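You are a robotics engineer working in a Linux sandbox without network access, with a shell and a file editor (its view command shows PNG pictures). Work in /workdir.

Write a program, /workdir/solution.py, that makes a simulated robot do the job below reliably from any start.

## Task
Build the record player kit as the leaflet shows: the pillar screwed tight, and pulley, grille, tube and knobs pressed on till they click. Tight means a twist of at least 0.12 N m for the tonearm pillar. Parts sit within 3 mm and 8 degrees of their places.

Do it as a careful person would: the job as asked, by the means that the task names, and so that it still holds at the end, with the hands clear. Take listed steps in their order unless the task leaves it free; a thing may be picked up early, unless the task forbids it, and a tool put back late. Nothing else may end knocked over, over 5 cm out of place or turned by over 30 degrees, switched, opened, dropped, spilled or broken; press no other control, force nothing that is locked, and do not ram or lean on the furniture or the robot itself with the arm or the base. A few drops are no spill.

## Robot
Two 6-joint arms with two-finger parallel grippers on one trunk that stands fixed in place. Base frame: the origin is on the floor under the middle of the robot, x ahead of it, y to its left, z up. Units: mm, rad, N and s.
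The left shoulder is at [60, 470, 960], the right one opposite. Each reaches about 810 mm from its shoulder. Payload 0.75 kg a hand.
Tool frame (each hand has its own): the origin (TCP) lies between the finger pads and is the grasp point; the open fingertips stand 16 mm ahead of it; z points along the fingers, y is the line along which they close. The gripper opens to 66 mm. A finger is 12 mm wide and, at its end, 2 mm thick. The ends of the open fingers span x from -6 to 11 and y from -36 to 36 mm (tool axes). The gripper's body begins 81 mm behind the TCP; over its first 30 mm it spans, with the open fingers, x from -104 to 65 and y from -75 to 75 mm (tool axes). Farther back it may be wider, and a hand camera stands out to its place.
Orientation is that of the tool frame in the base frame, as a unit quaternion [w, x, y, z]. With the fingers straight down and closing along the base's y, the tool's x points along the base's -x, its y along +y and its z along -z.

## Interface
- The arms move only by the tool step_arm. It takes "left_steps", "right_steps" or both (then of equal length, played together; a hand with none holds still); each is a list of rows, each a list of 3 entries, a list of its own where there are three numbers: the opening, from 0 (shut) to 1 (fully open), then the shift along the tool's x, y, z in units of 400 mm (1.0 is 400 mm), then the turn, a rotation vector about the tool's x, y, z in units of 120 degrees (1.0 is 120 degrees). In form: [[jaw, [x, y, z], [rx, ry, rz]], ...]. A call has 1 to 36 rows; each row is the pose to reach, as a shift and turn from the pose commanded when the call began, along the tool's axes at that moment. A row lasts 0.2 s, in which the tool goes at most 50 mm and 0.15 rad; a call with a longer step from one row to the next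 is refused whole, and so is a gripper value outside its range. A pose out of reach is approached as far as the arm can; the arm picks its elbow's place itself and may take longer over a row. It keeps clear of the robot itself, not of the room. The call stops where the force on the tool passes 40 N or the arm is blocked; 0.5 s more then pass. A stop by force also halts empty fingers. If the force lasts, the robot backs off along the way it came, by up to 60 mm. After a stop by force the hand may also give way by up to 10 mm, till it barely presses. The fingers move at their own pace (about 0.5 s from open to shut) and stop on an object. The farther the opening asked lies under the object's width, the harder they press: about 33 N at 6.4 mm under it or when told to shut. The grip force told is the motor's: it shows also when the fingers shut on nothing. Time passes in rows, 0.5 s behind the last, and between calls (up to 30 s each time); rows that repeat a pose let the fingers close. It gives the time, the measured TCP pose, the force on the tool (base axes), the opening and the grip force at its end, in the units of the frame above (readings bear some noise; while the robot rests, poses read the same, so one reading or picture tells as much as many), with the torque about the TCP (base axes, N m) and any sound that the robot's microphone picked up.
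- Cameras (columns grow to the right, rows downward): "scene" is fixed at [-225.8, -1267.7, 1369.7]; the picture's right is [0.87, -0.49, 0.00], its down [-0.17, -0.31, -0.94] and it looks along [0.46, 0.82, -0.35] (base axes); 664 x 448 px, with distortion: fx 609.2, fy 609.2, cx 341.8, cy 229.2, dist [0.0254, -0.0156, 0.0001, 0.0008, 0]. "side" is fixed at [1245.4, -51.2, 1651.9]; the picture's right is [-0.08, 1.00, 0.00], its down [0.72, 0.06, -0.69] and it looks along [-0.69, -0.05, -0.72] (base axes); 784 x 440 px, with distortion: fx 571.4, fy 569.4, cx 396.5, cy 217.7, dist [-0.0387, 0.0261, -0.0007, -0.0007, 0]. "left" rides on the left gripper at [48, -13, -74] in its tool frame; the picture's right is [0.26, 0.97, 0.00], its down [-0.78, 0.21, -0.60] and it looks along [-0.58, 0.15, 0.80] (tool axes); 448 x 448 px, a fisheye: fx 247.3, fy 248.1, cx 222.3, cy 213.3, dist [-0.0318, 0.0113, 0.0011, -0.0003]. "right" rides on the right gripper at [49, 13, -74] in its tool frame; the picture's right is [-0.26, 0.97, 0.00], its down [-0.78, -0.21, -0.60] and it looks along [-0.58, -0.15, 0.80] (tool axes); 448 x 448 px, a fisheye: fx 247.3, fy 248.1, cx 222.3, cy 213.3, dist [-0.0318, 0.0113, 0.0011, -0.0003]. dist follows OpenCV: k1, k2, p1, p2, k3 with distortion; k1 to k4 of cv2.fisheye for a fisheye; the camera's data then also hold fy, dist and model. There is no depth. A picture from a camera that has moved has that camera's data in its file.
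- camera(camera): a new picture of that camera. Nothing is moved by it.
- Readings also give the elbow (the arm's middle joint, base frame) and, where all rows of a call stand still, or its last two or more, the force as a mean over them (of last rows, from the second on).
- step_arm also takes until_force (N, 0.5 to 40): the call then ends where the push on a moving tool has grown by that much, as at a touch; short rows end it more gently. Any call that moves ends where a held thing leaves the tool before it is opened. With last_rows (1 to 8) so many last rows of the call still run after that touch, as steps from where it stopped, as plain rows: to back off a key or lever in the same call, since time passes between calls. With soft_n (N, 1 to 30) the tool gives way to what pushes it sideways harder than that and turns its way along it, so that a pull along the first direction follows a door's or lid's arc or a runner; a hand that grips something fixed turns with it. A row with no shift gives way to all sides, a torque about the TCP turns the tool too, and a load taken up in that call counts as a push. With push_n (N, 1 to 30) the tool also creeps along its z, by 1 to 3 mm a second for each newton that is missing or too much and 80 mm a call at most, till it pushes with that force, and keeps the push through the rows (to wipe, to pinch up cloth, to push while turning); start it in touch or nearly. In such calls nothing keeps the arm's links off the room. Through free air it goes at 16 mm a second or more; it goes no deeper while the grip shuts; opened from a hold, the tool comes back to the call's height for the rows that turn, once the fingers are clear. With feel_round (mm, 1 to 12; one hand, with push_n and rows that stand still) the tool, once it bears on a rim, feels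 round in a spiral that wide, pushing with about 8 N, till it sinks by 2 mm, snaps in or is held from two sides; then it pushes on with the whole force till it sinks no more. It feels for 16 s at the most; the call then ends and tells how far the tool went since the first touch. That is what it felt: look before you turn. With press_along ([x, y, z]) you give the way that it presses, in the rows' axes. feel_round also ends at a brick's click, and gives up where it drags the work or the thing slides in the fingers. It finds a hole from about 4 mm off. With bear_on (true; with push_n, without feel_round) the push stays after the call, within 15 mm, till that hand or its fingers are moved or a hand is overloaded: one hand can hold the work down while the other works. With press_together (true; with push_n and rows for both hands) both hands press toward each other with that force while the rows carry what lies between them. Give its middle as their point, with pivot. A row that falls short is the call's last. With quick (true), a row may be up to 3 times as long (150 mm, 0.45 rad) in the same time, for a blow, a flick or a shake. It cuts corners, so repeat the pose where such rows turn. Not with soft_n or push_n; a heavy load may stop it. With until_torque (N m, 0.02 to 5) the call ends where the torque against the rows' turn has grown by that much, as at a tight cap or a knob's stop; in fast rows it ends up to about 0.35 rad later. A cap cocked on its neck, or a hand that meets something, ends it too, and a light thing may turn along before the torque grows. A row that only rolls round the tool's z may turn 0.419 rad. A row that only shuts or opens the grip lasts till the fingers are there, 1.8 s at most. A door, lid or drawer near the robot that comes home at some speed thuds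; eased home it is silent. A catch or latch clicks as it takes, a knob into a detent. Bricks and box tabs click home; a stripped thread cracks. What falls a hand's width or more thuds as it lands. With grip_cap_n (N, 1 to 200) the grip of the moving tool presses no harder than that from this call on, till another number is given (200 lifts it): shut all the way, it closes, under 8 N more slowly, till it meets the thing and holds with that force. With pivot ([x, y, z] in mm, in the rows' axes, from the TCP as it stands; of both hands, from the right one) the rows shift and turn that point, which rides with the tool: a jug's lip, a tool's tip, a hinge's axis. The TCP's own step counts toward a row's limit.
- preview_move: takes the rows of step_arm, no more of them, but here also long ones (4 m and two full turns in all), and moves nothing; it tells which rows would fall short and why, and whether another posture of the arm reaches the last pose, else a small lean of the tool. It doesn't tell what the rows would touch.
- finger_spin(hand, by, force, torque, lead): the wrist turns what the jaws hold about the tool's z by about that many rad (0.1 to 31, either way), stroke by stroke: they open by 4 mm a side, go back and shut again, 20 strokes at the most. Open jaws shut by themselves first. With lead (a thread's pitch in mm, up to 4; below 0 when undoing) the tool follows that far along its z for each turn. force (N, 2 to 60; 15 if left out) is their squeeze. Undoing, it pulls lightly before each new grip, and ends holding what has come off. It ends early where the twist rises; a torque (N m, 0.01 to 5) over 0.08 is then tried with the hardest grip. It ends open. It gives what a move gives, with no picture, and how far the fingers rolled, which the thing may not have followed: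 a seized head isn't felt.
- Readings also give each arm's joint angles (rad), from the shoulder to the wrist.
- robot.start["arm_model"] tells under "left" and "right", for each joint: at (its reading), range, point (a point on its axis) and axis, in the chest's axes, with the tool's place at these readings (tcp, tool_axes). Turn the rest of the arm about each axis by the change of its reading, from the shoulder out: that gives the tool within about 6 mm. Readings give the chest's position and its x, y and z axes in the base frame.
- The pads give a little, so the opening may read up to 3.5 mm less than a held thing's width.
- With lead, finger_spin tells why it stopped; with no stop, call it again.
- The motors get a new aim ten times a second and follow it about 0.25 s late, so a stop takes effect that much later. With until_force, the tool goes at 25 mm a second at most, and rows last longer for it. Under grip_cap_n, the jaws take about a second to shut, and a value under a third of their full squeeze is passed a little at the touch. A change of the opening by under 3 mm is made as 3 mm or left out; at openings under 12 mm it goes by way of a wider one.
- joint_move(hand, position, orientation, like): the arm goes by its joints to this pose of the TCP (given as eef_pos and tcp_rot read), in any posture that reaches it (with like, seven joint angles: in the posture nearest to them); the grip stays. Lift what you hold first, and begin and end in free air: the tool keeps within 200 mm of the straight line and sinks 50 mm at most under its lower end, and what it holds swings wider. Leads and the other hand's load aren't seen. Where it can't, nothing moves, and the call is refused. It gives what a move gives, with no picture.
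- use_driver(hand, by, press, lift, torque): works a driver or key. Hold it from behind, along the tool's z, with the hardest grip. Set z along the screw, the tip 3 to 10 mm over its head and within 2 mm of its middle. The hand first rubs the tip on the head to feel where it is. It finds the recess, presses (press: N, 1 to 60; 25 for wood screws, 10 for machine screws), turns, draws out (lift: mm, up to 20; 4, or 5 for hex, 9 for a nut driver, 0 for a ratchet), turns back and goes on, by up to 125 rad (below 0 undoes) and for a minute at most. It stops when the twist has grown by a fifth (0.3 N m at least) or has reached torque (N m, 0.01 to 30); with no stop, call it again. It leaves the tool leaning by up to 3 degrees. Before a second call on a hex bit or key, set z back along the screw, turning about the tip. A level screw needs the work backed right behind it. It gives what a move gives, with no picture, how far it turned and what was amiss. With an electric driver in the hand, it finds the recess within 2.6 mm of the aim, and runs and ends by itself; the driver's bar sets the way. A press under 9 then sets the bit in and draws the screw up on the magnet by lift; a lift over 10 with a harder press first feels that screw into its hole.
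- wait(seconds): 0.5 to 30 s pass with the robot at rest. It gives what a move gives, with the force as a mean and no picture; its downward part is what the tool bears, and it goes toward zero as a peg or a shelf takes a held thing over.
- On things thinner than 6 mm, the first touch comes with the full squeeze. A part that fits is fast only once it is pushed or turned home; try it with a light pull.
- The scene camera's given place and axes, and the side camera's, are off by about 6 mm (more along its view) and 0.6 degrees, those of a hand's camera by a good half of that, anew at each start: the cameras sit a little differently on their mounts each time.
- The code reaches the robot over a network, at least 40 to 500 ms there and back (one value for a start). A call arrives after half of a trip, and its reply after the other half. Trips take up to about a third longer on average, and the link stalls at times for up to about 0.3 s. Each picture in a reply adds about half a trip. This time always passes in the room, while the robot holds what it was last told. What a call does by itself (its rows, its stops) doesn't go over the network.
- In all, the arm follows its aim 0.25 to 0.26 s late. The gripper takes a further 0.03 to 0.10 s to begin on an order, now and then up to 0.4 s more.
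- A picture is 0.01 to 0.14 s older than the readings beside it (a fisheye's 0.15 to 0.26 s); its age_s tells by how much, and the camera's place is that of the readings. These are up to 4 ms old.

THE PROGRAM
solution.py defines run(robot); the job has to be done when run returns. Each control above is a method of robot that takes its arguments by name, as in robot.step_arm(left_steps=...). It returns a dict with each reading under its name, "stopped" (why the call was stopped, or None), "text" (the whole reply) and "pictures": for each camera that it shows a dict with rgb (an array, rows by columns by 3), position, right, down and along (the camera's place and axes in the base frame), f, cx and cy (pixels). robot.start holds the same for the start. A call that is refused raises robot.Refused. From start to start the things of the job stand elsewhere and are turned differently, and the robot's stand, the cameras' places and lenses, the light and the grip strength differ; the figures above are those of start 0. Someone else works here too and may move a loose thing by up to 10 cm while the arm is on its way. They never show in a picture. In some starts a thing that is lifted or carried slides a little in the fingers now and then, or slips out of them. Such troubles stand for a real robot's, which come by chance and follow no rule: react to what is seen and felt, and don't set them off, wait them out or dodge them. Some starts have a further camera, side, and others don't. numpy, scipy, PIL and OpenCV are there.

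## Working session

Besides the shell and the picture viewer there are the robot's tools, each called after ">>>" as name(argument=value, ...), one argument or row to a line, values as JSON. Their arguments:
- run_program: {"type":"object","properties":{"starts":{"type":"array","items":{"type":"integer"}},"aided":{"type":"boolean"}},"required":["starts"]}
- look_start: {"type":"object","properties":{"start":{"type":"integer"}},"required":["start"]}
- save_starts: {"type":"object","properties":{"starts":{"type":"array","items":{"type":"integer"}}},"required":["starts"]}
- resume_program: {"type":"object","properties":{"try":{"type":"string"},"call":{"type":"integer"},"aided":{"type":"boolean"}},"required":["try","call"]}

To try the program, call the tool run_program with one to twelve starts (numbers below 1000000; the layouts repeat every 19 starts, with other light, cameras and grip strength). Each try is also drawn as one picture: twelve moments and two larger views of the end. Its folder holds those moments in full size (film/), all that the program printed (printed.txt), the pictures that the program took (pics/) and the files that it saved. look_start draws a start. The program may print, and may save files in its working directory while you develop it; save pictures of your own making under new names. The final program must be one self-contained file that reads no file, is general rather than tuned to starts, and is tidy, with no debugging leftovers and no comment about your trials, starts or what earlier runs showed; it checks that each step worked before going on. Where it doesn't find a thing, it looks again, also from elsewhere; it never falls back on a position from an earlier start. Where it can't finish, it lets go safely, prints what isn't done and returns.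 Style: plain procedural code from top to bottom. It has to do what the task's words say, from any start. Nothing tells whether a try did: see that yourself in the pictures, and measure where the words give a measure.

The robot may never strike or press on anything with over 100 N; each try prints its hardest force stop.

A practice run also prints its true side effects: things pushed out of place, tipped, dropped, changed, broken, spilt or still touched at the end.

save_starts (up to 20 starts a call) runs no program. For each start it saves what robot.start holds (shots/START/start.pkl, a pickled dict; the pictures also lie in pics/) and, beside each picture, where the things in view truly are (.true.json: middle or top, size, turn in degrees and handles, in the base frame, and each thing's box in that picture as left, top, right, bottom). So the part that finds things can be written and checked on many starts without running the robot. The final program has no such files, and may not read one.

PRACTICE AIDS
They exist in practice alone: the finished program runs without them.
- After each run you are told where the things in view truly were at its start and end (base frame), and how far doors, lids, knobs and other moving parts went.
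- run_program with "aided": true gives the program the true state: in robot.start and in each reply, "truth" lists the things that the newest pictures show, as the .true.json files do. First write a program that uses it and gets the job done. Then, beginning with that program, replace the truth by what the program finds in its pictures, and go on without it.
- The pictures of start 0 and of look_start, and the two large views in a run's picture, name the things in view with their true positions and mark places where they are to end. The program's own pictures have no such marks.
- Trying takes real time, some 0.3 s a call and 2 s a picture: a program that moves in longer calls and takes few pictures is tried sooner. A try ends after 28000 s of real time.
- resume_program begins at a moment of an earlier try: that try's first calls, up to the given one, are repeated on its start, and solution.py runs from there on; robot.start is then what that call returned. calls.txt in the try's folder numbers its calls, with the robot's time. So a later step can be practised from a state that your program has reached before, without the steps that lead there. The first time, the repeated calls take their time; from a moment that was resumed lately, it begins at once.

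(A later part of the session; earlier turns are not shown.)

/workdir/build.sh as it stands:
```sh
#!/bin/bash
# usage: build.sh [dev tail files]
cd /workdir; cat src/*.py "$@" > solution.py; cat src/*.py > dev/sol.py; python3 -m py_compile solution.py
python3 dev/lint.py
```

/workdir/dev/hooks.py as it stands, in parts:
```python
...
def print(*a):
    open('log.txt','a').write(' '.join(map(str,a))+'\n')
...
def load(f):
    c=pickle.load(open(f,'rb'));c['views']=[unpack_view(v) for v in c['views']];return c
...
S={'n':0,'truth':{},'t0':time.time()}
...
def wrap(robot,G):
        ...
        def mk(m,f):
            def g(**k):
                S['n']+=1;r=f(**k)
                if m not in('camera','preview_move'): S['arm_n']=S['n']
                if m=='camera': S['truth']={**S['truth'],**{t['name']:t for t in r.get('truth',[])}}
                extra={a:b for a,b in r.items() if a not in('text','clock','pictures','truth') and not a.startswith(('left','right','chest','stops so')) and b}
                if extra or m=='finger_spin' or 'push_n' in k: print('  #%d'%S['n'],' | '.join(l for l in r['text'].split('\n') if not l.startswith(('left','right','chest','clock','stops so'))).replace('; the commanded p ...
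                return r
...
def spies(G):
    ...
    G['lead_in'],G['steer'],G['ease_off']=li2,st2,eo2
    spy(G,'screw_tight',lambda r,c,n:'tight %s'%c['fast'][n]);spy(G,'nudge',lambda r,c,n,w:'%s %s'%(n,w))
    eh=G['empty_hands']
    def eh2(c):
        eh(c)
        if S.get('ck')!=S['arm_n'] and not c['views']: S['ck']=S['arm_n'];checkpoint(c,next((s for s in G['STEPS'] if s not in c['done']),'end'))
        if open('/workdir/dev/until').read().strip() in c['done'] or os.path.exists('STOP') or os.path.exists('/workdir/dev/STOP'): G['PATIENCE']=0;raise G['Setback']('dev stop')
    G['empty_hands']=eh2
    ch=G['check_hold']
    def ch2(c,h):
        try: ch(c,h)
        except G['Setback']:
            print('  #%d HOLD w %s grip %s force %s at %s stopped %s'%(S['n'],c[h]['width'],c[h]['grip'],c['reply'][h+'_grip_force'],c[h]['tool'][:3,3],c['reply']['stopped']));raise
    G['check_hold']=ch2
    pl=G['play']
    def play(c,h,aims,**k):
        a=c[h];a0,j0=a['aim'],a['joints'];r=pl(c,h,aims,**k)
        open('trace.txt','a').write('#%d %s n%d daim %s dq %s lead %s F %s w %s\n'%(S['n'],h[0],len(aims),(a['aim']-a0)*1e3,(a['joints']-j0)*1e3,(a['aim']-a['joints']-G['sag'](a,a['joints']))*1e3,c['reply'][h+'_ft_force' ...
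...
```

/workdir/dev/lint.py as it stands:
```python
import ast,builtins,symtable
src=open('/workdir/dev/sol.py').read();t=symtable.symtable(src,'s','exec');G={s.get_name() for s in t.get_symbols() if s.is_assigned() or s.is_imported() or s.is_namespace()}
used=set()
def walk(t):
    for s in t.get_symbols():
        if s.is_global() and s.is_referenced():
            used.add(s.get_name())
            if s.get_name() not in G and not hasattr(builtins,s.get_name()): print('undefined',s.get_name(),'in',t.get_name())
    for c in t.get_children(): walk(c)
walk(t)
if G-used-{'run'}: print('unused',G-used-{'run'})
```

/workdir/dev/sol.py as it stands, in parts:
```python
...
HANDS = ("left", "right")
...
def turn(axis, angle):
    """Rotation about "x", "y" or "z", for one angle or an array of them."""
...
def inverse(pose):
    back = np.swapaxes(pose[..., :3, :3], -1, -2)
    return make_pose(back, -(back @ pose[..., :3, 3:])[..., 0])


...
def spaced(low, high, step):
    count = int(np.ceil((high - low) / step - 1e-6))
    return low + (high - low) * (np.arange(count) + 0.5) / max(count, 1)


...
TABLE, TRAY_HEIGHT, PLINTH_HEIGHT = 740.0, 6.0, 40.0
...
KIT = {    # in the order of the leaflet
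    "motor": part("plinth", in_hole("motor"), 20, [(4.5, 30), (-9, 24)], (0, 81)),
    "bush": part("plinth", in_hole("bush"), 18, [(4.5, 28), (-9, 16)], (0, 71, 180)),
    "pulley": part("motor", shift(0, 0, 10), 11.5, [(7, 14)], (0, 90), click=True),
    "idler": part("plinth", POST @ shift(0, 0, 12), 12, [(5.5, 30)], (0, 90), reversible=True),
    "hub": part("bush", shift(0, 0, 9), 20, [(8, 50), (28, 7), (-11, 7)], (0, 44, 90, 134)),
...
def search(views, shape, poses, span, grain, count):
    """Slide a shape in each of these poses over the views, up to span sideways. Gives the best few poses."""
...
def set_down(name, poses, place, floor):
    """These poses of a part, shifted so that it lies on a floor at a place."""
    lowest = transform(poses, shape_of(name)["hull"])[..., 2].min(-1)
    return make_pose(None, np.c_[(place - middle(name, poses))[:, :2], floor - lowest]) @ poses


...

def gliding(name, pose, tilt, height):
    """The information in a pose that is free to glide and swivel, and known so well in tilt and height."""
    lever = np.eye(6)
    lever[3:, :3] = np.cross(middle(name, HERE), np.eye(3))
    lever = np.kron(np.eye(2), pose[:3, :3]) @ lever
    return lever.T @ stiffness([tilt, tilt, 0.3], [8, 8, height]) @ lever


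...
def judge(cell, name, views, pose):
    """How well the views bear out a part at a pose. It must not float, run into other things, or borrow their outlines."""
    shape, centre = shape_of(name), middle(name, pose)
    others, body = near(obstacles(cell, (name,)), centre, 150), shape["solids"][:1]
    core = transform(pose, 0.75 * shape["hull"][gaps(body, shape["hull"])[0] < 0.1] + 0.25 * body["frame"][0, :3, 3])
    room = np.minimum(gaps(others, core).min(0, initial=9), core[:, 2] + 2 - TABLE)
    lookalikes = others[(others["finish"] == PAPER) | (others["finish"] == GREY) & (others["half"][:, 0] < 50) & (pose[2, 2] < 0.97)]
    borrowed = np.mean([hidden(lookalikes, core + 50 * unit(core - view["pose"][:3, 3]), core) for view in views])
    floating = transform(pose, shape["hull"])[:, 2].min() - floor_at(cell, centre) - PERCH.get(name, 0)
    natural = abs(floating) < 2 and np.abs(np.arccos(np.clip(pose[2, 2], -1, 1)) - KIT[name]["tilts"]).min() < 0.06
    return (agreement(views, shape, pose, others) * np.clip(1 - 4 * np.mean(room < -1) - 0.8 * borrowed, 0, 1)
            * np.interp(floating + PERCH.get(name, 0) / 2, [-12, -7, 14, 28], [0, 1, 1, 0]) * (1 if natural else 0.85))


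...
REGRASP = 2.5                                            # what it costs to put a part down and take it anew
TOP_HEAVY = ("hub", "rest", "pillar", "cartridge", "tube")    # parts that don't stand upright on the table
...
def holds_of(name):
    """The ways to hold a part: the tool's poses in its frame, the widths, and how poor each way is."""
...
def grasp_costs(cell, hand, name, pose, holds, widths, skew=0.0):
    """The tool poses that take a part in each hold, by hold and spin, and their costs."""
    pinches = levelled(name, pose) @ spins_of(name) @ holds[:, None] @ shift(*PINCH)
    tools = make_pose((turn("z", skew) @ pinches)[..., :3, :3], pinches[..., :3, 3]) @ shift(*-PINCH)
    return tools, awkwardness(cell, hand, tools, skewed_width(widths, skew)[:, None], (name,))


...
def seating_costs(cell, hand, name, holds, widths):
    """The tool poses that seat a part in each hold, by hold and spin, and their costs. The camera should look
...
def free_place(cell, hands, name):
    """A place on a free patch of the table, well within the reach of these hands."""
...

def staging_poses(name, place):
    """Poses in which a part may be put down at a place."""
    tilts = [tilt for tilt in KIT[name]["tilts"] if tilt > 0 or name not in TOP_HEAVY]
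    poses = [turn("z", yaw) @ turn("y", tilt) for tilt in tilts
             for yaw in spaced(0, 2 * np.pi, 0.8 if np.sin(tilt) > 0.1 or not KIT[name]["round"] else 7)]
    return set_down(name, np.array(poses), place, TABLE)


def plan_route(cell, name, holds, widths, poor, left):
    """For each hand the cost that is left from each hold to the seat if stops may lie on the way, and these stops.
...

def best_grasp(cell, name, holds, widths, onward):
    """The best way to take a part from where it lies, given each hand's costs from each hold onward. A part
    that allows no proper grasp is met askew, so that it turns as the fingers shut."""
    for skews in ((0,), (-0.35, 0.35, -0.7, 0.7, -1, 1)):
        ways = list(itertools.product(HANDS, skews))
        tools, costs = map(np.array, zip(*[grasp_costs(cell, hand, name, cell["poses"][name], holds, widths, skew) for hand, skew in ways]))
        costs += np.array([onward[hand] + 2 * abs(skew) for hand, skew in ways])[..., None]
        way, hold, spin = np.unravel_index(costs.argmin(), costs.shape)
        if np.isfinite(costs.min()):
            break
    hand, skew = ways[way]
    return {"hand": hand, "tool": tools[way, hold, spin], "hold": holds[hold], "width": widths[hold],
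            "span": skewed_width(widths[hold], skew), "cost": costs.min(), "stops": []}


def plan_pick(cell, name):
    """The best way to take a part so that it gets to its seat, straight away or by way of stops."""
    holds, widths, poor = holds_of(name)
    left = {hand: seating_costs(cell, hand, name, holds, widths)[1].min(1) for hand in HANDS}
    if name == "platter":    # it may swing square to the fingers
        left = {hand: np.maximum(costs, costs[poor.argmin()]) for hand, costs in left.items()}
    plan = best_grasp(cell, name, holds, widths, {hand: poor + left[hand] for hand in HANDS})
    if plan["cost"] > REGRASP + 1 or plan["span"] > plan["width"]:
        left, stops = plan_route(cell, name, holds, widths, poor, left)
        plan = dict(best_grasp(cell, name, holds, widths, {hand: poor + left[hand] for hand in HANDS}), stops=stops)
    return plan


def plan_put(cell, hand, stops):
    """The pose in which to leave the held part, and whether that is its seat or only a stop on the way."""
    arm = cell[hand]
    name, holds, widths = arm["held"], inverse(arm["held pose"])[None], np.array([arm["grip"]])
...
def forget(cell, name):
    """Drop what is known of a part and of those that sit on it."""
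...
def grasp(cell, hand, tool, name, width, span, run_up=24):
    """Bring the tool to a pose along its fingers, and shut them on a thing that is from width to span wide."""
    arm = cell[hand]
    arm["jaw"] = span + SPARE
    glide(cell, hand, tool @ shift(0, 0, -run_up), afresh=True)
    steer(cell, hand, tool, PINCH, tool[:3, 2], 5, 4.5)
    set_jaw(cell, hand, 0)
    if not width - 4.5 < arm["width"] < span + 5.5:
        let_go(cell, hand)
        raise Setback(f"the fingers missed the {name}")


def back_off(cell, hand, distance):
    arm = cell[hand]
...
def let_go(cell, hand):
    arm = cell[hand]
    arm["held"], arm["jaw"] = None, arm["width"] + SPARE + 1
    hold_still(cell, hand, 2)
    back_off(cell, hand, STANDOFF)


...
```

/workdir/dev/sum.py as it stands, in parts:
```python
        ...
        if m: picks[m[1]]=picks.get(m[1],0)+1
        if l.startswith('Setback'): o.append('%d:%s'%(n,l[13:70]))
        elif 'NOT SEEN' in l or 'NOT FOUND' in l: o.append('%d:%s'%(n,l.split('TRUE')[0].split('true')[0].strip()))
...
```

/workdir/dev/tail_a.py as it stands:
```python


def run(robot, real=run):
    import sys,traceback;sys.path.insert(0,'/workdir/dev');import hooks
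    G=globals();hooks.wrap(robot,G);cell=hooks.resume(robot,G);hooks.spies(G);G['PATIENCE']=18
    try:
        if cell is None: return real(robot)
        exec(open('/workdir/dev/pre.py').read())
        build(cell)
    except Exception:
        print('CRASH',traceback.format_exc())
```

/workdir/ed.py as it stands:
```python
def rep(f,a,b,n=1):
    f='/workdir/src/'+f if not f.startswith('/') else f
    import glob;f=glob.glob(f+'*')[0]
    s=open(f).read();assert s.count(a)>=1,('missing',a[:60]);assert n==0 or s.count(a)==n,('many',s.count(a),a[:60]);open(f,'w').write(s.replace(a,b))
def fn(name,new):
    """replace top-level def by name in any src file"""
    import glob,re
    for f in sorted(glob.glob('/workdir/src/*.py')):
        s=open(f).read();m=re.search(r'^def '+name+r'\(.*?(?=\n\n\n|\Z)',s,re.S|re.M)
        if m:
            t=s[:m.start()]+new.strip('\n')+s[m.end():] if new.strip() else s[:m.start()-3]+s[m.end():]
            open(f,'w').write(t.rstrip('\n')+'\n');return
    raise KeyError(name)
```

```bash
cd /workdir && python3 - <<'E'
from ed import *
fn('staging_poses','''
def staging_poses(name, place, tilts=None):
    """Poses in which a part may be put down at a place: those in which it rests, unless other tilts are given."""
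    kit = KIT[name]
    tilts = [tilt for tilt in kit["tilts"] if tilt > 0 or name not in TOP_HEAVY] if tilts is None else tilts
    poses = [turn("z", yaw) @ turn("y", tilt) @ turn("z", spin) for tilt in tilts
             for spin in kit["spins"][:2 if np.sin(tilt) > 0.1 else 1]
             for yaw in spaced(0, 2 * np.pi, 0.8 if np.sin(tilt) > 0.1 or not kit["round"] else 7)]
    return set_down(name, np.array(poses), place, TABLE)
''')
rep('60','''def best_grasp(cell''','''def plan_tumble(cell, name, holds, widths):
    """The same for a part that can't be turned over from one resting pose to the next. It is let go as near
    upright as may be, and topples."""
    poses = np.vstack([staging_poses(name, free_place(cell, (hand,), name), np.radians(range(70, 131, 10))) for hand in HANDS])
    onward = 20 * (1 - poses[:, 2, 2])
    left = {hand: np.min([grasp_costs(cell, hand, name, pose, holds, widths)[1].min(1) + cost for pose, cost in zip(poses, onward)], 0)
            for hand in HANDS}
    return left, list(zip(poses, onward))


def best_grasp(cell''')
rep('60','''stops=stops)
    return plan
''','''stops=stops)
    if np.isinf(plan["cost"]) and cell["poses"][name][2, 2] < -0.5:
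        left, stops = plan_tumble(cell, name, holds, widths)
        plan = dict(best_grasp(cell, name, holds, widths, {hand: poor + left[hand] for hand in HANDS}), stops=stops)
    return plan
''')
rep('45','''    natural = abs(floating) < 2 and np.abs(np.arccos(np.clip(pose[2, 2], -1, 1)) - KIT[name]["tilts"]).min() < 0.06
''','''    natural = abs(floating) < 2 and at_rest(name, pose)
''')
rep('45','''def gliding(name''','''def at_rest(name, pose):
    """Whether a part has a tilt at which it rests on a level floor."""
    return np.abs(np.arccos(np.clip(pose[2, 2], -1, 1)) - KIT[name]["tilts"]).min() < 0.06


def gliding(name''')
E
./build.sh; cd dev; cat > t36.py <<'E'
from dv import *
import hooks,re,sol
for run in ('050_start11417','052_start13304'):
 d='../runs/'+run;L=open(d+'/log.txt').read()
 for name in ('cartridge','speaker'):
  n=re.search(r'== %s: call (\d+)'%name,L)[1]
  for place in ([246,-326,750.],[400,-480,750.],[700,-450,750]):
    c=hooks.load(f'{d}/ck{n}.pkl');c['failed']=[];c['fitted'].pop(name,None)
    c['poses'][name]=set_down(name,(turn('z',.5)@turn('y',np.pi))[None],np.array(place),TABLE)[0]
    t=time.time();r=plan_pick(c,name);a=c[r['hand']]
    if np.isinf(r['cost']): print(name,place,'inf');continue
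    a['held'],a['held pose'],a['grip']=name,inverse(r['hold']),r['width']
    p,f=plan_put(c,r['hand'],r['stops'])
    print(run,name,place,r['hand'],r['width'],r['cost'].round(1),'lean %.0f'%np.degrees(np.arccos(-r['tool'][2,2])),'-> tilt %.0f'%np.degrees(np.arccos(p[2,2])),'lean %.0f'%np.degrees(np.arccos(-(p@r['hold'])[2,2])),p[:3,3].round(),'%.1fs'%(time.time()-t))
E
OMP_NUM_THREADS=1 python3 t36.py
```

```text
050_start11417 cartridge [246, -326, 750.0] right 18 22.5 lean 45 -> tilt 90 lean 45 [ 279. -310.  752.] 6.2s
050_start11417 cartridge [400, -480, 750.0] right 18 21.1 lean 53 -> tilt 80 lean 48 [ 279. -310.  752.] 6.3s
050_start11417 cartridge [700, -450, 750] right 24 27.8 lean 38 -> tilt 100 lean 42 [ 278. -311.  751.] 6.3s
050_start11417 speaker [246, -326, 750.0] right 24 18.8 lean 45 -> tilt 80 lean 57 [ 279. -310.  761.] 20.5s
050_start11417 speaker [400, -480, 750.0] right 24 18.8 lean 45 -> tilt 80 lean 57 [ 279. -310.  761.] 22.4s
050_start11417 speaker [700, -450, 750] right 24 20.1 lean 45 -> tilt 80 lean 57 [ 279. -310.  761.] 22.3s
052_start13304 cartridge [246, -326, 750.0] right 18 19.3 lean 45 -> tilt 80 lean 55 [ 278. -263.  752.] 6.5s
052_start13304 cartridge [400, -480, 750.0] right 18 19.3 lean 45 -> tilt 80 lean 55 [ 278. -263.  752.] 5.3s
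052_start13304 cartridge [700, -450, 750] right 24 20.3 lean 45 -> tilt 80 lean 55 [ 278. -263.  749.] 5.4s
052_start13304 speaker [246, -326, 750.0] right 24 18.6 lean 45 -> tilt 80 lean 55 [ 278. -263.  761.] 21.1s
052_start13304 speaker [400, -480, 750.0] right 24 18.6 lean 45 -> tilt 80 lean 55 [ 278. -263.  761.] 25.4s
052_start13304 speaker [700, -450, 750] right 24 18.6 lean 45 -> tilt 80 lean 55 [ 278. -263.  761.] 23.4s
```

```bash
cd /workdir && python3 - <<'E'
from ed import *
fn('plan_pick','''
def plan_pick(cell, name):
    """The best way to take a part so that it gets to its seat, straight away or by way of stops."""
    holds, widths, poor = holds_of(name)
    left, stops = {hand: seating_costs(cell, hand, name, holds, widths)[1].min(1) for hand in HANDS}, []
    if name == "platter":    # it may swing square to the fingers
        left = {hand: np.maximum(costs, costs[poor.argmin()]) for hand, costs in left.items()}
    plan = best_grasp(cell, name, holds, widths, {hand: poor + left[hand] for hand in HANDS})
    if plan["cost"] > REGRASP + 1 or plan["span"] > plan["width"]:
        left, stops = plan_route(cell, name, holds, widths, poor, left)
        plan = best_grasp(cell, name, holds, widths, {hand: poor + left[hand] for hand in HANDS})
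    if np.isinf(plan["cost"]) and cell["poses"][name][2, 2] < -0.5:
        left, stops = plan_tumble(cell, name, holds, widths)
        plan = best_grasp(cell, name, holds, widths, {hand: poor + left[hand] for hand in HANDS})
    return dict(plan, stops=stops)
''')
rep('60',''', "cost": costs.min(), "stops": []}''',''', "cost": costs.min()}''')
rep('70','''    let_go(cell, hand)
    cell["poses"][name] = pose
''','''    let_go(cell, hand)
    cell["poses"][name] = pose
    if not at_rest(name, pose):
        forget(cell, name)
''')
s=open('dev/hooks.py').read()
s=s.replace("""                S['n']+=1;r=f(**k)
""","""                S['n']+=1;D=S.get('drop');fake=False
                if D and m=='step_arm' and D[0]+'_steps' in k and len(k[D[0]+'_steps'])>3 and k[D[0]+'_steps'][0][0]==0:
                    rows=k[D[0]+'_steps']
                    if D[1]<len(rows):
                        rows=(rows+[rows[-1]]*3)[:D[1]+3];k[D[0]+'_steps']=[[min(1,(D[2]+9)/66) if i>=D[1] else 0,*w[1:]] for i,w in enumerate(rows)];fake=True;S['drop']=None
                    else: D[1]-=len(rows)
                r=f(**k)
                if fake:
                    S['n']+=1;r=f(**{D[0]+'_steps':[[0,[0,0,0],[0,0,0]]]*2});r['stopped']='INJECTED: the held thing left the tool'
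""")
s=s.replace("""    ch=G['check_hold']
""","""    gr=G['grasp'];rng=np.random.default_rng()
    def gr2(c,h,tool,name,*a):
        gr(c,h,tool,name,*a)
        if name not in c['poses'] and rng.random()<float(open('/workdir/dev/pdrop').read())/(1+S.get(name,0)): S['drop']=[h,int(rng.integers(2,17)),c[h]['width']];S[name]=S.get(name,0)+2
    G['grasp']=gr2
    ch=G['check_hold']
""")
open('dev/hooks.py','w').write(s)
s=open('dev/sum.py').read()
s=s.replace("""        if l.startswith('Setback'): o""","""        if 'INJECTED' in l: inj=n
        if l.startswith('Setback') and 'not held' in l and inj==n: o.append('%d:DROP %s'%(n,l[13:].split(' is')[0]))
        elif l.startswith('Setback'): o""").replace("ins={}\n","ins={};inj=0\n")
open('dev/sum.py','w').write(s)
E
echo 0.5 > dev/pdrop; sed -i "s/G\['PATIENCE'\]=18/G['PATIENCE']=24/" dev/tail_a.py; ./build.sh dev/tail_a.py; cd dev; export OMP_NUM_THREADS=1; python3 t34.py 050_11417 rest cartridge & python3 t34.py 052_13304 rest cartridge; wait
```

```text
052_13304 rest [0.0, 0.0] []
050_11417 rest [0.2, 0.0] []
052_13304 cartridge [0.4, inf] ['l t180 s0 6/6', 'r t180 s0 6/6']
050_11417 cartridge [1.5, 0.6] ['l t180 s0 6/6', 'r t180 s0 6/6']
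```

>>> run_program(
  starts=[17100,17102,17103,17106,17109,17113,17117,17118],
  aided=true,
)

```text
start 17100: the program ran to its end; ended at 3696 s after 2300 calls; force stops 0; side effects: none; picture: runs/055_start17100/film.png
truly, at the start (base frame, mm): player plinth middle [550.0, 70.0, 772.0], turned -90.0 degrees; brass bearing bush middle [514.0, 237.0, 752.0], turned -27.0 degrees; small motor middle [443.0, 231.0, 755.0], turned -3.0 degrees; rubber idler wheel middle [511.0, -314.0, 751.0], turned -91.0 degrees; drive hub middle [447.0, 339.0, 770.0], turned 48.0 degrees; turntable platter middle [600.0, 380.0, 765.0], turned 0.0 degrees; singles adapter middle [440.0, -333.0, 751.0], turned -90.0 degrees; forked arm rest middle [590.0, -210.0, 782.0], turned -90.0 degrees; tonearm middle [547.0, -145.0, 764.0], turned -90.0 degrees; counterweight middle [519.0, -92.0, 749.0], turned -11.0 degrees; pickup cartridge middle [569.0, -262.0, 758.0], turned -180.0 degrees; small speaker middle [724.0, -314.0, 755.0], turned 152.0 degrees; motor pulley middle [623.0, -220.0, 753.0], turned 31.0 degrees; tonearm pillar middle [690.0, -221.0, 757.0], turned 114.0 degrees; speaker grille middle [590.0, -333.0, 753.0], turned -90.0 degrees; amplifier tube middle [681.0, -155.0, 756.0], turned 51.0 degrees
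truly, at the end (base frame, mm): player plinth middle [292.0, 42.0, 772.0], turned -91.0 degrees; brass bearing bush middle [292.0, 97.0, 777.0], turned -118.0 degrees; small motor middle [257.0, 148.0, 781.0], turned -113.0 degrees; rubber idler wheel middle [276.0, 134.0, 798.0], turned -79.0 degrees; drive hub middle [292.0, 97.0, 800.0], turned -80.0 degrees; turntable platter middle [292.0, 96.0, 812.0], turned 26.0 degrees; singles adapter middle [292.0, 97.0, 822.0], turned 8.0 degrees; forked arm rest middle [263.0, -13.0, 802.0], turned -91.0 degrees; tonearm middle [300.0, -13.0, 832.0], turned -91.0 degrees; counterweight middle [380.0, -15.0, 832.0], turned 89.0 degrees; pickup cartridge middle [217.0, -11.0, 833.0], turned 88.0 degrees; small speaker middle [363.0, -71.0, 778.0], turned 75.0 degrees; motor pulley middle [257.0, 148.0, 797.0], turned 86.0 degrees; tonearm pillar middle [353.0, -14.0, 804.0], turned -100.0 degrees; speaker grille middle [362.0, -71.0, 788.0], turned 40.0 degrees; amplifier tube middle [295.0, -70.0, 804.0], turned 77.0 degrees

start 17102: the program ran to its end; ended at 3350 s after 2048 calls; force stops 0; side effects: player pillar on the floor; picture: runs/055_start17102/film.png
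truly, at the start (base frame, mm): player plinth middle [546.0, 12.0, 772.0], turned 3.0 degrees; brass bearing bush middle [477.0, 347.0, 759.0], turned -25.0 degrees; small motor middle [476.0, 216.0, 766.0], turned 113.0 degrees; rubber idler wheel middle [515.0, -433.0, 751.0], turned -90.0 degrees; drive hub middle [489.0, 291.0, 770.0], turned -36.0 degrees; turntable platter middle [611.0, 277.0, 765.0], turned 1.0 degrees; singles adapter middle [440.0, -433.0, 751.0], turned -90.0 degrees; forked arm rest middle [590.0, -310.0, 782.0], turned -90.0 degrees; tonearm middle [547.0, -245.0, 764.0], turned -90.0 degrees; counterweight middle [678.0, -169.0, 752.0], turned 128.0 degrees; pickup cartridge middle [540.0, -376.0, 758.0], turned -85.0 degrees; small speaker middle [724.0, -432.0, 751.0], turned -73.0 degrees; motor pulley middle [680.0, -227.0, 753.0], turned 7.0 degrees; tonearm pillar middle [556.0, -158.0, 751.0], turned -72.0 degrees; speaker grille middle [590.0, -433.0, 753.0], turned -90.0 degrees; amplifier tube middle [628.0, -367.0, 757.0], turned -37.0 degrees
truly, at the end (base frame, mm): player plinth middle [340.0, -34.0, 772.0], turned -2.0 degrees; brass bearing bush middle [285.0, -32.0, 777.0], turned -76.0 degrees; small motor middle [233.0, -66.0, 781.0], turned 109.0 degrees; rubber idler wheel middle [247.0, -48.0, 798.0], turned 58.0 degrees; drive hub middle [285.0, -32.0, 800.0], turned -51.0 degrees; turntable platter middle [286.0, -31.0, 812.0], turned 27.0 degrees; singles adapter middle [285.0, -31.0, 823.0], turned -20.0 degrees; forked arm rest middle [393.0, -64.0, 802.0], turned 178.0 degrees; tonearm middle [547.0, -245.0, 764.0], turned -90.0 degrees; counterweight middle [678.0, -169.0, 752.0], turned 128.0 degrees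; pickup cartridge middle [540.0, -376.0, 758.0], turned -85.0 degrees; small speaker middle [724.0, -432.0, 751.0], turned -73.0 degrees; motor pulley middle [233.0, -66.0, 797.0], turned -4.0 degrees; tonearm pillar middle [-919.0, 365.0, 12.0], turned -53.0 degrees; speaker grille middle [590.0, -433.0, 753.0], turned -90.0 degrees; amplifier tube middle [629.0, -366.0, 757.0], turned 42.0 degrees

start 17103: the program ran to its end; ended at 1450 s after 1034 calls; force stops 0; side effects: none; picture: runs/055_start17103/film.png
truly, at the start (base frame, mm): player plinth middle [550.0, -26.0, 772.0], turned -92.0 degrees; brass bearing bush middle [506.0, 450.0, 753.0], turned 101.0 degrees; small motor middle [370.0, 360.0, 755.0], turned 51.0 degrees; rubber idler wheel middle [721.0, -400.0, 745.0], turned 37.0 degrees; drive hub middle [470.0, 236.0, 770.0], turned -71.0 degrees; turntable platter middle [600.0, 280.0, 765.0], turned 0.0 degrees; singles adapter middle [410.0, -387.0, 751.0], turned 113.0 degrees; forked arm rest middle [590.0, -310.0, 782.0], turned -90.0 degrees; tonearm middle [547.0, -245.0, 764.0], turned -90.0 degrees; counterweight middle [553.0, -190.0, 752.0], turned -98.0 degrees; pickup cartridge middle [535.0, -361.0, 758.0], turned 10.0 degrees; small speaker middle [652.0, -392.0, 757.0], turned -10.0 degrees; motor pulley middle [520.0, -279.0, 753.0], turned 34.0 degrees; tonearm pillar middle [718.0, -289.0, 751.0], turned -1.0 degrees; speaker grille middle [564.0, -425.0, 753.0], turned 117.0 degrees; amplifier tube middle [705.0, -342.0, 755.0], turned -30.0 degrees
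truly, at the end (base frame, mm): player plinth middle [295.0, -25.0, 772.0], turned -90.0 degrees; brass bearing bush middle [296.0, 31.0, 777.0], turned 2.0 degrees; small motor middle [260.0, 80.0, 781.0], turned 22.0 degrees; rubber idler wheel middle [721.0, -400.0, 745.0], turned 37.0 degrees; drive hub middle [470.0, 236.0, 770.0], turned -71.0 degrees; turntable platter middle [600.0, 280.0, 765.0], turned 0.0 degrees; singles adapter middle [410.0, -387.0, 751.0], turned 113.0 degrees; forked arm rest middle [590.0, -310.0, 782.0], turned -90.0 degrees; tonearm middle [547.0, -245.0, 764.0], turned -90.0 degrees; counterweight middle [281.0, -294.0, 752.0], turned -67.0 degrees; pickup cartridge middle [535.0, -361.0, 758.0], turned 10.0 degrees; small speaker middle [652.0, -392.0, 757.0], turned -10.0 degrees; motor pulley middle [260.0, 80.0, 797.0], turned -61.0 degrees; tonearm pillar middle [718.0, -289.0, 751.0], turned -1.0 degrees; speaker grille middle [564.0, -425.0, 753.0], turned 117.0 degrees; amplifier tube middle [711.0, -333.0, 754.0], turned 52.0 degrees

start 17106: the program ran to its end; ended at 1806 s after 1227 calls; force stops 1, the hardest at 42 N; side effects: none; picture: runs/055_start17106/film.png
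truly, at the start (base frame, mm): player plinth middle [479.0, -19.0, 772.0], turned 167.0 degrees; brass bearing bush middle [470.0, 212.0, 759.0], turned -88.0 degrees; small motor middle [413.0, 131.0, 755.0], turned -136.0 degrees; rubber idler wheel middle [515.0, -433.0, 751.0], turned -90.0 degrees; drive hub middle [462.0, 326.0, 770.0], turned 166.0 degrees; turntable platter middle [600.0, 280.0, 765.0], turned 0.0 degrees; singles adapter middle [412.0, -236.0, 751.0], turned 78.0 degrees; forked arm rest middle [590.0, -310.0, 782.0], turned -90.0 degrees; tonearm middle [547.0, -245.0, 764.0], turned -90.0 degrees; counterweight middle [650.0, -337.0, 758.0], turned 140.0 degrees; pickup cartridge middle [541.0, -364.0, 758.0], turned -115.0 degrees; small speaker middle [674.0, -406.0, 758.0], turned 21.0 degrees; motor pulley middle [714.0, -333.0, 747.0], turned 89.0 degrees; tonearm pillar middle [636.0, -295.0, 757.0], turned -79.0 degrees; speaker grille middle [590.0, -433.0, 753.0], turned -90.0 degrees; amplifier tube middle [743.0, -289.0, 751.0], turned 168.0 degrees
truly, at the end (base frame, mm): player plinth middle [357.0, -20.0, 772.0], turned 169.0 degrees; brass bearing bush middle [411.0, -31.0, 777.0], turned 78.0 degrees; small motor middle [467.0, -6.0, 781.0], turned -108.0 degrees; rubber idler wheel middle [515.0, -433.0, 751.0], turned -90.0 degrees; drive hub middle [462.0, 326.0, 770.0], turned 166.0 degrees; turntable platter middle [600.0, 280.0, 765.0], turned 0.0 degrees; singles adapter middle [412.0, -236.0, 751.0], turned 78.0 degrees; forked arm rest middle [590.0, -310.0, 782.0], turned -90.0 degrees; tonearm middle [547.0, -245.0, 764.0], turned -90.0 degrees; counterweight middle [650.0, -337.0, 758.0], turned 140.0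 degrees; pickup cartridge middle [283.0, 251.0, 751.0], turned -111.0 degrees; small speaker middle [674.0, -406.0, 758.0], turned 21.0 degrees; motor pulley middle [551.0, 29.0, 747.0], turned 66.0 degrees; tonearm pillar middle [636.0, -295.0, 757.0], turned -79.0 degrees; speaker grille middle [590.0, -433.0, 753.0], turned -90.0 degrees; amplifier tube middle [743.0, -289.0, 751.0], turned 168.0 degrees

start 17109: the program ran to its end; ended at 3026 s after 2123 calls; force stops 0; side effects: none; picture: runs/055_start17109/film.png
truly, at the start (base frame, mm): player plinth middle [531.0, 69.0, 772.0], turned 79.0 degrees; brass bearing bush middle [460.0, 477.0, 759.0], turned 145.0 degrees; small motor middle [407.0, 334.0, 766.0], turned -122.0 degrees; rubber idler wheel middle [515.0, -333.0, 751.0], turned -90.0 degrees; drive hub middle [436.0, 401.0, 777.0], turned -87.0 degrees; turntable platter middle [595.0, 409.0, 765.0], turned 3.0 degrees; singles adapter middle [423.0, -332.0, 751.0], turned -1.0 degrees; forked arm rest middle [590.0, -210.0, 782.0], turned -90.0 degrees; tonearm middle [547.0, -145.0, 764.0], turned -90.0 degrees; counterweight middle [693.0, -136.0, 758.0], turned -15.0 degrees; pickup cartridge middle [590.0, -270.0, 760.0], turned -90.0 degrees; small speaker middle [693.0, -325.0, 758.0], turned 1.0 degrees; motor pulley middle [554.0, -258.0, 753.0], turned -18.0 degrees; tonearm pillar middle [720.0, -186.0, 752.0], turned -38.0 degrees; speaker grille middle [577.0, -324.0, 753.0], turned 8.0 degrees; amplifier tube middle [756.0, -258.0, 751.0], turned -171.0 degrees
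truly, at the end (base frame, mm): player plinth middle [335.0, 38.0, 772.0], turned 108.0 degrees; brass bearing bush middle [351.0, -15.0, 777.0], turned 135.0 degrees; small motor middle [401.0, -51.0, 781.0], turned 49.0 degrees; rubber idler wheel middle [379.0, -44.0, 798.0], turned 91.0 degrees; drive hub middle [351.0, -16.0, 800.0], turned -138.0 degrees; turntable platter middle [352.0, -16.0, 812.0], turned -115.0 degrees; singles adapter middle [351.0, -16.0, 822.0], turned 72.0 degrees; forked arm rest middle [345.0, 99.0, 802.0], turned -72.0 degrees; tonearm middle [309.0, 87.0, 832.0], turned 108.0 degrees; counterweight middle [233.0, 62.0, 832.0], turned -72.0 degrees; pickup cartridge middle [388.0, 113.0, 833.0], turned 108.0 degrees; small speaker middle [693.0, -325.0, 758.0], turned 1.0 degrees; motor pulley middle [401.0, -51.0, 797.0], turned -11.0 degrees; tonearm pillar middle [259.0, 71.0, 804.0], turned -71.0 degrees; speaker grille middle [577.0, -324.0, 753.0], turned 8.0 degrees; amplifier tube middle [799.0, -251.0, 751.0], turned 5.0 degrees

start 17113: the program ran to its end; ended at 4255 s after 2602 calls; force stops 0; side effects: none; picture: runs/055_start17113/film.png
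truly, at the start (base frame, mm): player plinth middle [551.0, -21.0, 772.0], turned -91.0 degrees; brass bearing bush middle [458.0, 223.0, 763.0], turned 174.0 degrees; small motor middle [472.0, 320.0, 766.0], turned 93.0 degrees; rubber idler wheel middle [508.0, -307.0, 754.0], turned 53.0 degrees; drive hub middle [409.0, 335.0, 776.0], turned 88.0 degrees; turntable platter middle [598.0, 299.0, 765.0], turned -4.0 degrees; singles adapter middle [504.0, -374.0, 751.0], turned -132.0 degrees; forked arm rest middle [590.0, -310.0, 782.0], turned -90.0 degrees; tonearm middle [547.0, -245.0, 764.0], turned -90.0 degrees; counterweight middle [569.0, -183.0, 749.0], turned -6.0 degrees; pickup cartridge middle [740.0, -318.0, 748.0], turned -29.0 degrees; small speaker middle [717.0, -438.0, 755.0], turned -46.0 degrees; motor pulley middle [631.0, -339.0, 753.0], turned 99.0 degrees; tonearm pillar middle [625.0, -288.0, 757.0], turned 143.0 degrees; speaker grille middle [614.0, -414.0, 753.0], turned 148.0 degrees; amplifier tube middle [744.0, -375.0, 751.0], turned 179.0 degrees
truly, at the end (base frame, mm): player plinth middle [297.0, -44.0, 772.0], turned -88.0 degrees; brass bearing bush middle [295.0, 11.0, 777.0], turned 45.0 degrees; small motor middle [258.0, 60.0, 781.0], turned -14.0 degrees; rubber idler wheel middle [277.0, 47.0, 798.0], turned 147.0 degrees; drive hub middle [295.0, 11.0, 800.0], turned 88.0 degrees; turntable platter middle [295.0, 11.0, 812.0], turned -119.0 degrees; singles adapter middle [294.0, 11.0, 822.0], turned -69.0 degrees; forked arm rest middle [270.0, -100.0, 802.0], turned -87.0 degrees; tonearm middle [307.0, -99.0, 832.0], turned -88.0 degrees; counterweight middle [388.0, -96.0, 832.0], turned -88.0 degrees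; pickup cartridge middle [225.0, -103.0, 833.0], turned 94.0 degrees; small speaker middle [372.0, -154.0, 778.0], turned -169.0 degrees; motor pulley middle [258.0, 60.0, 797.0], turned 147.0 degrees; tonearm pillar middle [360.0, -97.0, 804.0], turned 38.0 degrees; speaker grille middle [372.0, -154.0, 788.0], turned -42.0 degrees; amplifier tube middle [305.0, -156.0, 804.0], turned -47.0 degrees

start 17117: the program ran to its end; ended at 4771 s after 2890 calls; force stops 0; side effects: none; picture: runs/055_start17117/film.png
truly, at the start (base frame, mm): player plinth middle [550.0, -30.0, 772.0], turned -90.0 degrees; brass bearing bush middle [404.0, 379.0, 759.0], turned -4.0 degrees; small motor middle [638.0, 137.0, 761.0], turned -13.0 degrees; rubber idler wheel middle [515.0, -433.0, 751.0], turned -90.0 degrees; drive hub middle [432.0, 325.0, 770.0], turned -160.0 degrees; turntable platter middle [591.0, 283.0, 765.0], turned 3.0 degrees; singles adapter middle [406.0, -468.0, 750.0], turned -165.0 degrees; forked arm rest middle [590.0, -310.0, 782.0], turned -90.0 degrees; tonearm middle [560.0, -247.0, 757.0], turned -110.0 degrees; counterweight middle [515.0, -308.0, 758.0], turned -90.0 degrees; pickup cartridge middle [715.0, -310.0, 750.0], turned 151.0 degrees; small speaker middle [665.0, -433.0, 758.0], turned -90.0 degrees; motor pulley middle [692.0, -228.0, 753.0], turned 95.0 degrees; tonearm pillar middle [550.0, -352.0, 758.0], turned 141.0 degrees; speaker grille middle [590.0, -433.0, 753.0], turned -90.0 degrees; amplifier tube middle [670.0, -335.0, 757.0], turned 47.0 degrees
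truly, at the end (base frame, mm): player plinth middle [307.0, -27.0, 772.0], turned -84.0 degrees; brass bearing bush middle [302.0, 28.0, 777.0], turned -53.0 degrees; small motor middle [261.0, 74.0, 781.0], turned 92.0 degrees; rubber idler wheel middle [281.0, 63.0, 798.0], turned 127.0 degrees; drive hub middle [302.0, 29.0, 800.0], turned 24.0 degrees; turntable platter middle [302.0, 29.0, 812.0], turned 35.0 degrees; singles adapter middle [302.0, 29.0, 822.0], turned -145.0 degrees; forked arm rest middle [284.0, -84.0, 802.0], turned -84.0 degrees; tonearm middle [321.0, -80.0, 832.0], turned -85.0 degrees; counterweight middle [401.0, -73.0, 832.0], turned 95.0 degrees; pickup cartridge middle [834.0, -445.0, 749.0], turned -5.0 degrees; small speaker middle [665.0, -433.0, 758.0], turned -90.0 degrees; motor pulley middle [261.0, 74.0, 797.0], turned 23.0 degrees; tonearm pillar middle [374.0, -76.0, 804.0], turned -72.0 degrees; speaker grille middle [590.0, -433.0, 753.0], turned -90.0 degrees; amplifier tube middle [670.0, -335.0, 757.0], turned 47.0 degrees

start 17118: the program ran to its end; ended at 3023 s after 2340 calls; force stops 0; side effects: none; picture: runs/055_start17118/film.png
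truly, at the start (base frame, mm): player plinth middle [506.0, -33.0, 772.0], turned 176.0 degrees; brass bearing bush middle [693.0, 166.0, 759.0], turned 160.0 degrees; small motor middle [488.0, 169.0, 766.0], turned 123.0 degrees; rubber idler wheel middle [510.0, -407.0, 751.0], turned -174.0 degrees; drive hub middle [449.0, 287.0, 777.0], turned -91.0 degrees; turntable platter middle [609.0, 284.0, 765.0], turned -1.0 degrees; singles adapter middle [440.0, -433.0, 751.0], turned -90.0 degrees; forked arm rest middle [590.0, -310.0, 782.0], turned -90.0 degrees; tonearm middle [547.0, -245.0, 764.0], turned -90.0 degrees; counterweight middle [679.0, -241.0, 758.0], turned 114.0 degrees; pickup cartridge middle [677.0, -286.0, 758.0], turned -11.0 degrees; small speaker middle [665.0, -433.0, 758.0], turned -90.0 degrees; motor pulley middle [555.0, -333.0, 753.0], turned 177.0 degrees; tonearm pillar middle [549.0, -292.0, 757.0], turned 2.0 degrees; speaker grille middle [590.0, -433.0, 753.0], turned -90.0 degrees; amplifier tube middle [691.0, -330.0, 757.0], turned -113.0 degrees
truly, at the end (base frame, mm): player plinth middle [355.0, -18.0, 772.0], turned 167.0 degrees; brass bearing bush middle [409.0, -30.0, 777.0], turned -73.0 degrees; small motor middle [466.0, -6.0, 781.0], turned 176.0 degrees; rubber idler wheel middle [449.0, -21.0, 798.0], turned -172.0 degrees; drive hub middle [410.0, -30.0, 800.0], turned -44.0 degrees; turntable platter middle [410.0, -30.0, 812.0], turned 17.0 degrees; singles adapter middle [409.0, -31.0, 822.0], turned 62.0 degrees; forked arm rest middle [308.0, 21.0, 802.0], turned 167.0 degrees; tonearm middle [300.0, -15.0, 832.0], turned 167.0 degrees; counterweight middle [283.0, -94.0, 832.0], turned 167.0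 degrees; pickup cartridge middle [319.0, 66.0, 833.0], turned 167.0 degrees; small speaker middle [230.0, -64.0, 778.0], turned -60.0 degrees; motor pulley middle [466.0, -6.0, 797.0], turned 7.0 degrees; tonearm pillar middle [288.0, -67.0, 804.0], turned -132.0 degrees; speaker grille middle [230.0, -64.0, 788.0], turned -135.0 degrees; amplifier tube middle [245.0, 1.0, 804.0], turned 53.0 degrees
```

```bash
cd /workdir && python3 dev/sum.py 055
```

```text
17100 L0 platter: call 2297, clock 3689, cpu 243, real 4647 | 256:motor is not where it was; 285:DROP motor; 358:DROP bush; 515:DROP pulley; 622:DROP idler; 749:DROP platter; 827:DROP adapter; 970:DROP pillar; 1216:DROP tonearm; 1537:DROP tube; 1658:DROP speaker; 1723:speaker is not held as it should be; 1796:DROP grille; 1972:DROP knob 2; 2001:DROP knob 2; The record player is built. | picks {'motor': 3, 'bush': 2, 'pulley': 2, 'idler': 2, 'platter': 2, 'adapter': 2, 'pillar': 3, 'tonearm': 2, 'cartridge': 2, 'speaker': 4, 'grille': 2, 'knob 2': 3} | off {}
17102 L2 pillar: call 2046, clock 3345, cpu 220, real 3312 | 202:spot pillar NOT FOUND; 249:FORCESTOP; 295:DROP motor; 374:DROP bush; 677:DROP hub; 755:hub is not where it was; 1018:heard: thud, thud; 1018:DROP pillar; 1104:spot pillar NOT FOUND; 1209:spot pillar t89 true off [-1534 27 -747] t90; 1209:fingers missed the pillar; 1348:spot pillar t90 true off [-1536 140 -746] t90; 1348:fingers missed the pillar; 1485:spot pillar t91 true off [-1549 148 -752] t90; 1485:fingers missed the pillar; 1621:spot pillar t90 true off [-1544 46 -748] t90; 1621:fingers missed the pillar; 1755:spot pillar t90 true off [-1519 162 -754] t90; 1755:fingers missed the pillar; 1893:spot pillar t90 true off [-1527 154 -759] t90; 1893:fingers missed the pillar; 2030:spot pillar t86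 true off [-1539 160 -755] t90; 2030:fingers missed the pillar; Not done: pillar, tonearm, counterweight | picks {'motor': 2, 'bush': 3, 'hub': 4, 'pillar': 9} | off {}
17103 L3 pulley: call 1032, clock 1444, cpu 98, real 1734 | 183:DROP counterweight; 304:DROP motor; 322:FORCESTOP; 387:DROP bush; 569:DROP pulley; 718:DROP pulley; 881:DROP pulley; 941:inspect pulley NOT SEEN; 951:inspect pulley NOT SEEN; 975:DROP pulley; Not done: pulley, idler, hub, platter, a | picks {'motor': 2, 'bush': 3, 'pulley': 11} | off {'pulley': ([105.0, 34.0, -9.0], 90)}
17106 L6 pulley: call 1225, clock 1801, cpu 138, real 1936 | 139:spot platter t1 true off [-12 11 0] t0; 139:spot bush t3 true off [-11 8 1] t0; 139:spot cartridge t0 true off [3 10 0] t0; 153:spot hub t43 true off [-14 7 0] t44; 167:spot grille t1 true off [5 11 -1] t0; 167:spot tonearm t1 true off [0 10 1] t0; 167:spot rest t0 true off [2 11 1] t0; 180:spot pulley t88 true off [2 15 0] t90; 180:spot speaker t3 true off [4 13 -0] t2; 180:spot tube t91 true off [2 15 0] t92; 219:spot pillar t91 true off [5 14 -1] t90; 219:spot counterweight t90 true off [3 13 0] t63; 282:DROP cartridge; 346:spot cartridge t77 true off [-12 3 -0] t74; 388:DROP motor; 470:DROP bush; 486:spot bush t0 true off [-10 8 -0] t0; 588:DROP pulley; 607:spot pulley t90 true off [1 14 0] t90; 681:FORCESTOP; 709:DROP pulley; 739:spot pulley t90 true off [-5 11 0] t90; 739:pulley is not where it was; 825:spot pulley t89 true off [-7 11 0] t90; 825:pulley is not where it was; 925:pulley is not where it was; 1022:spot pulley t90 true off [-6 11 0] t90; 1022:fingers missed the pulley; 1129:spot pulley t86 true off [-7 11 -4] t90; 1129:fingers missed the pulley; 1226:spot pulley t89 true off [-6 12 0] t90; Not done: pulley, idler, hub, platter, a | picks {'motor':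 2, 'bush': 2, 'pulley': 8} | off {'pulley': ([-1.0, 1.0, 0.0], 180)}
17109 L9 tube: call 2121, clock 3017, cpu 213, real 3771 | 291:DROP bush; 521:DROP idler; 654:DROP platter; 685:DROP platter; 822:DROP rest; 1073:DROP tonearm; 1177:DROP counterweight; 1310:DROP cartridge; 1533:DROP tube; 1549:tube couldn't be taken as it lay; 1596:tube couldn't be taken as it lay; 1677:tube couldn't be taken as it lay; 1759:tube couldn't be taken as it lay; 1839:tube couldn't be taken as it lay; 1921:tube couldn't be taken as it lay; 2045:spot tube NOT FOUND; 2122:tube couldn't be taken as it lay; Not done: tube, speaker, grille, knob 1, | picks {'bush': 2, 'idler': 2, 'platter': 3, 'rest': 2, 'tonearm': 3, 'counterweight': 2, 'cartridge': 2, 'tube': 8} | off {}
17113 L13 platter: call 2599, clock 4245, cpu 282, real 5102 | 276:DROP motor; 308:DROP motor; 385:DROP bush; 401:inspect bush NOT SEEN; 517:DROP pulley; 685:hub is not held as it should be; 740:DROP hub; 756:spot hub NOT FOUND; 837:spot hub NOT FOUND; 975:DROP hub; 1077:DROP platter; 1167:adapter is not where it was; 1197:DROP adapter; 1608:DROP counterweight; 2055:DROP speaker; 2088:DROP speaker; 2165:DROP grille; 2261:DROP knob 1; 2358:DROP knob 2; The record player is built. | picks {'motor': 3, 'bush': 2, 'pulley': 2, 'hub': 4, 'platter': 2, 'adapter': 3, 'tonearm': 2, 'counterweight': 2, 'cartridge': 3, 'speaker': 4, 'grille': 2, 'knob 1': 2, 'knob 2': 2} | off {}
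17117 L17 cartridge: call 2888, clock 4764, cpu 211, real 4570 | 291:DROP motor; 456:DROP pulley; 504:pulley is not where it was; 614:DROP idler; 705:DROP hub; 1103:DROP tonearm; 1222:fingers missed the cartridge; 1269:spot cartridge NOT FOUND; 1319:spot cartridge NOT FOUND; 1400:spot cartridge NOT FOUND; 1478:spot cartridge NOT FOUND; 1557:spot cartridge NOT FOUND; 1634:spot cartridge NOT FOUND; 1711:spot cartridge NOT FOUND; 1791:spot cartridge NOT FOUND; 1869:spot cartridge NOT FOUND; 1948:spot cartridge NOT FOUND; 2026:spot cartridge NOT FOUND; 2104:spot cartridge NOT FOUND; 2182:spot cartridge NOT FOUND; 2259:spot cartridge NOT FOUND; 2337:spot cartridge NOT FOUND; 2416:spot cartridge NOT FOUND; 2493:spot cartridge NOT FOUND; 2572:spot cartridge NOT FOUND; 2651:spot cartridge NOT FOUND; 2731:spot cartridge NOT FOUND; 2809:spot cartridge NOT FOUND; 2889:spot cartridge NOT FOUND; Not done: cartridge, tube, speaker, gril | picks {'motor': 2, 'pulley': 4, 'idler': 2, 'hub': 2, 'tonearm': 2} | off {}
17118 L18 platter: call 2338, clock 3018, cpu 222, real 4033 | 328:bush is not where it was; 364:DROP bush; 426:DROP bush; 585:DROP pulley; 751:DROP hub; 813:DROP hub; 971:DROP adapter; 1001:DROP adapter; 1317:DROP tonearm; 1455:DROP counterweight; 1582:DROP cartridge; 1807:DROP tube; 2029:DROP grille; The record player is built. | picks {'bush': 5, 'pulley': 2, 'hub': 3, 'adapter': 3, 'tonearm': 2, 'counterweight': 2, 'cartridge': 2, 'tube': 3, 'grille': 2} | off {}
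```

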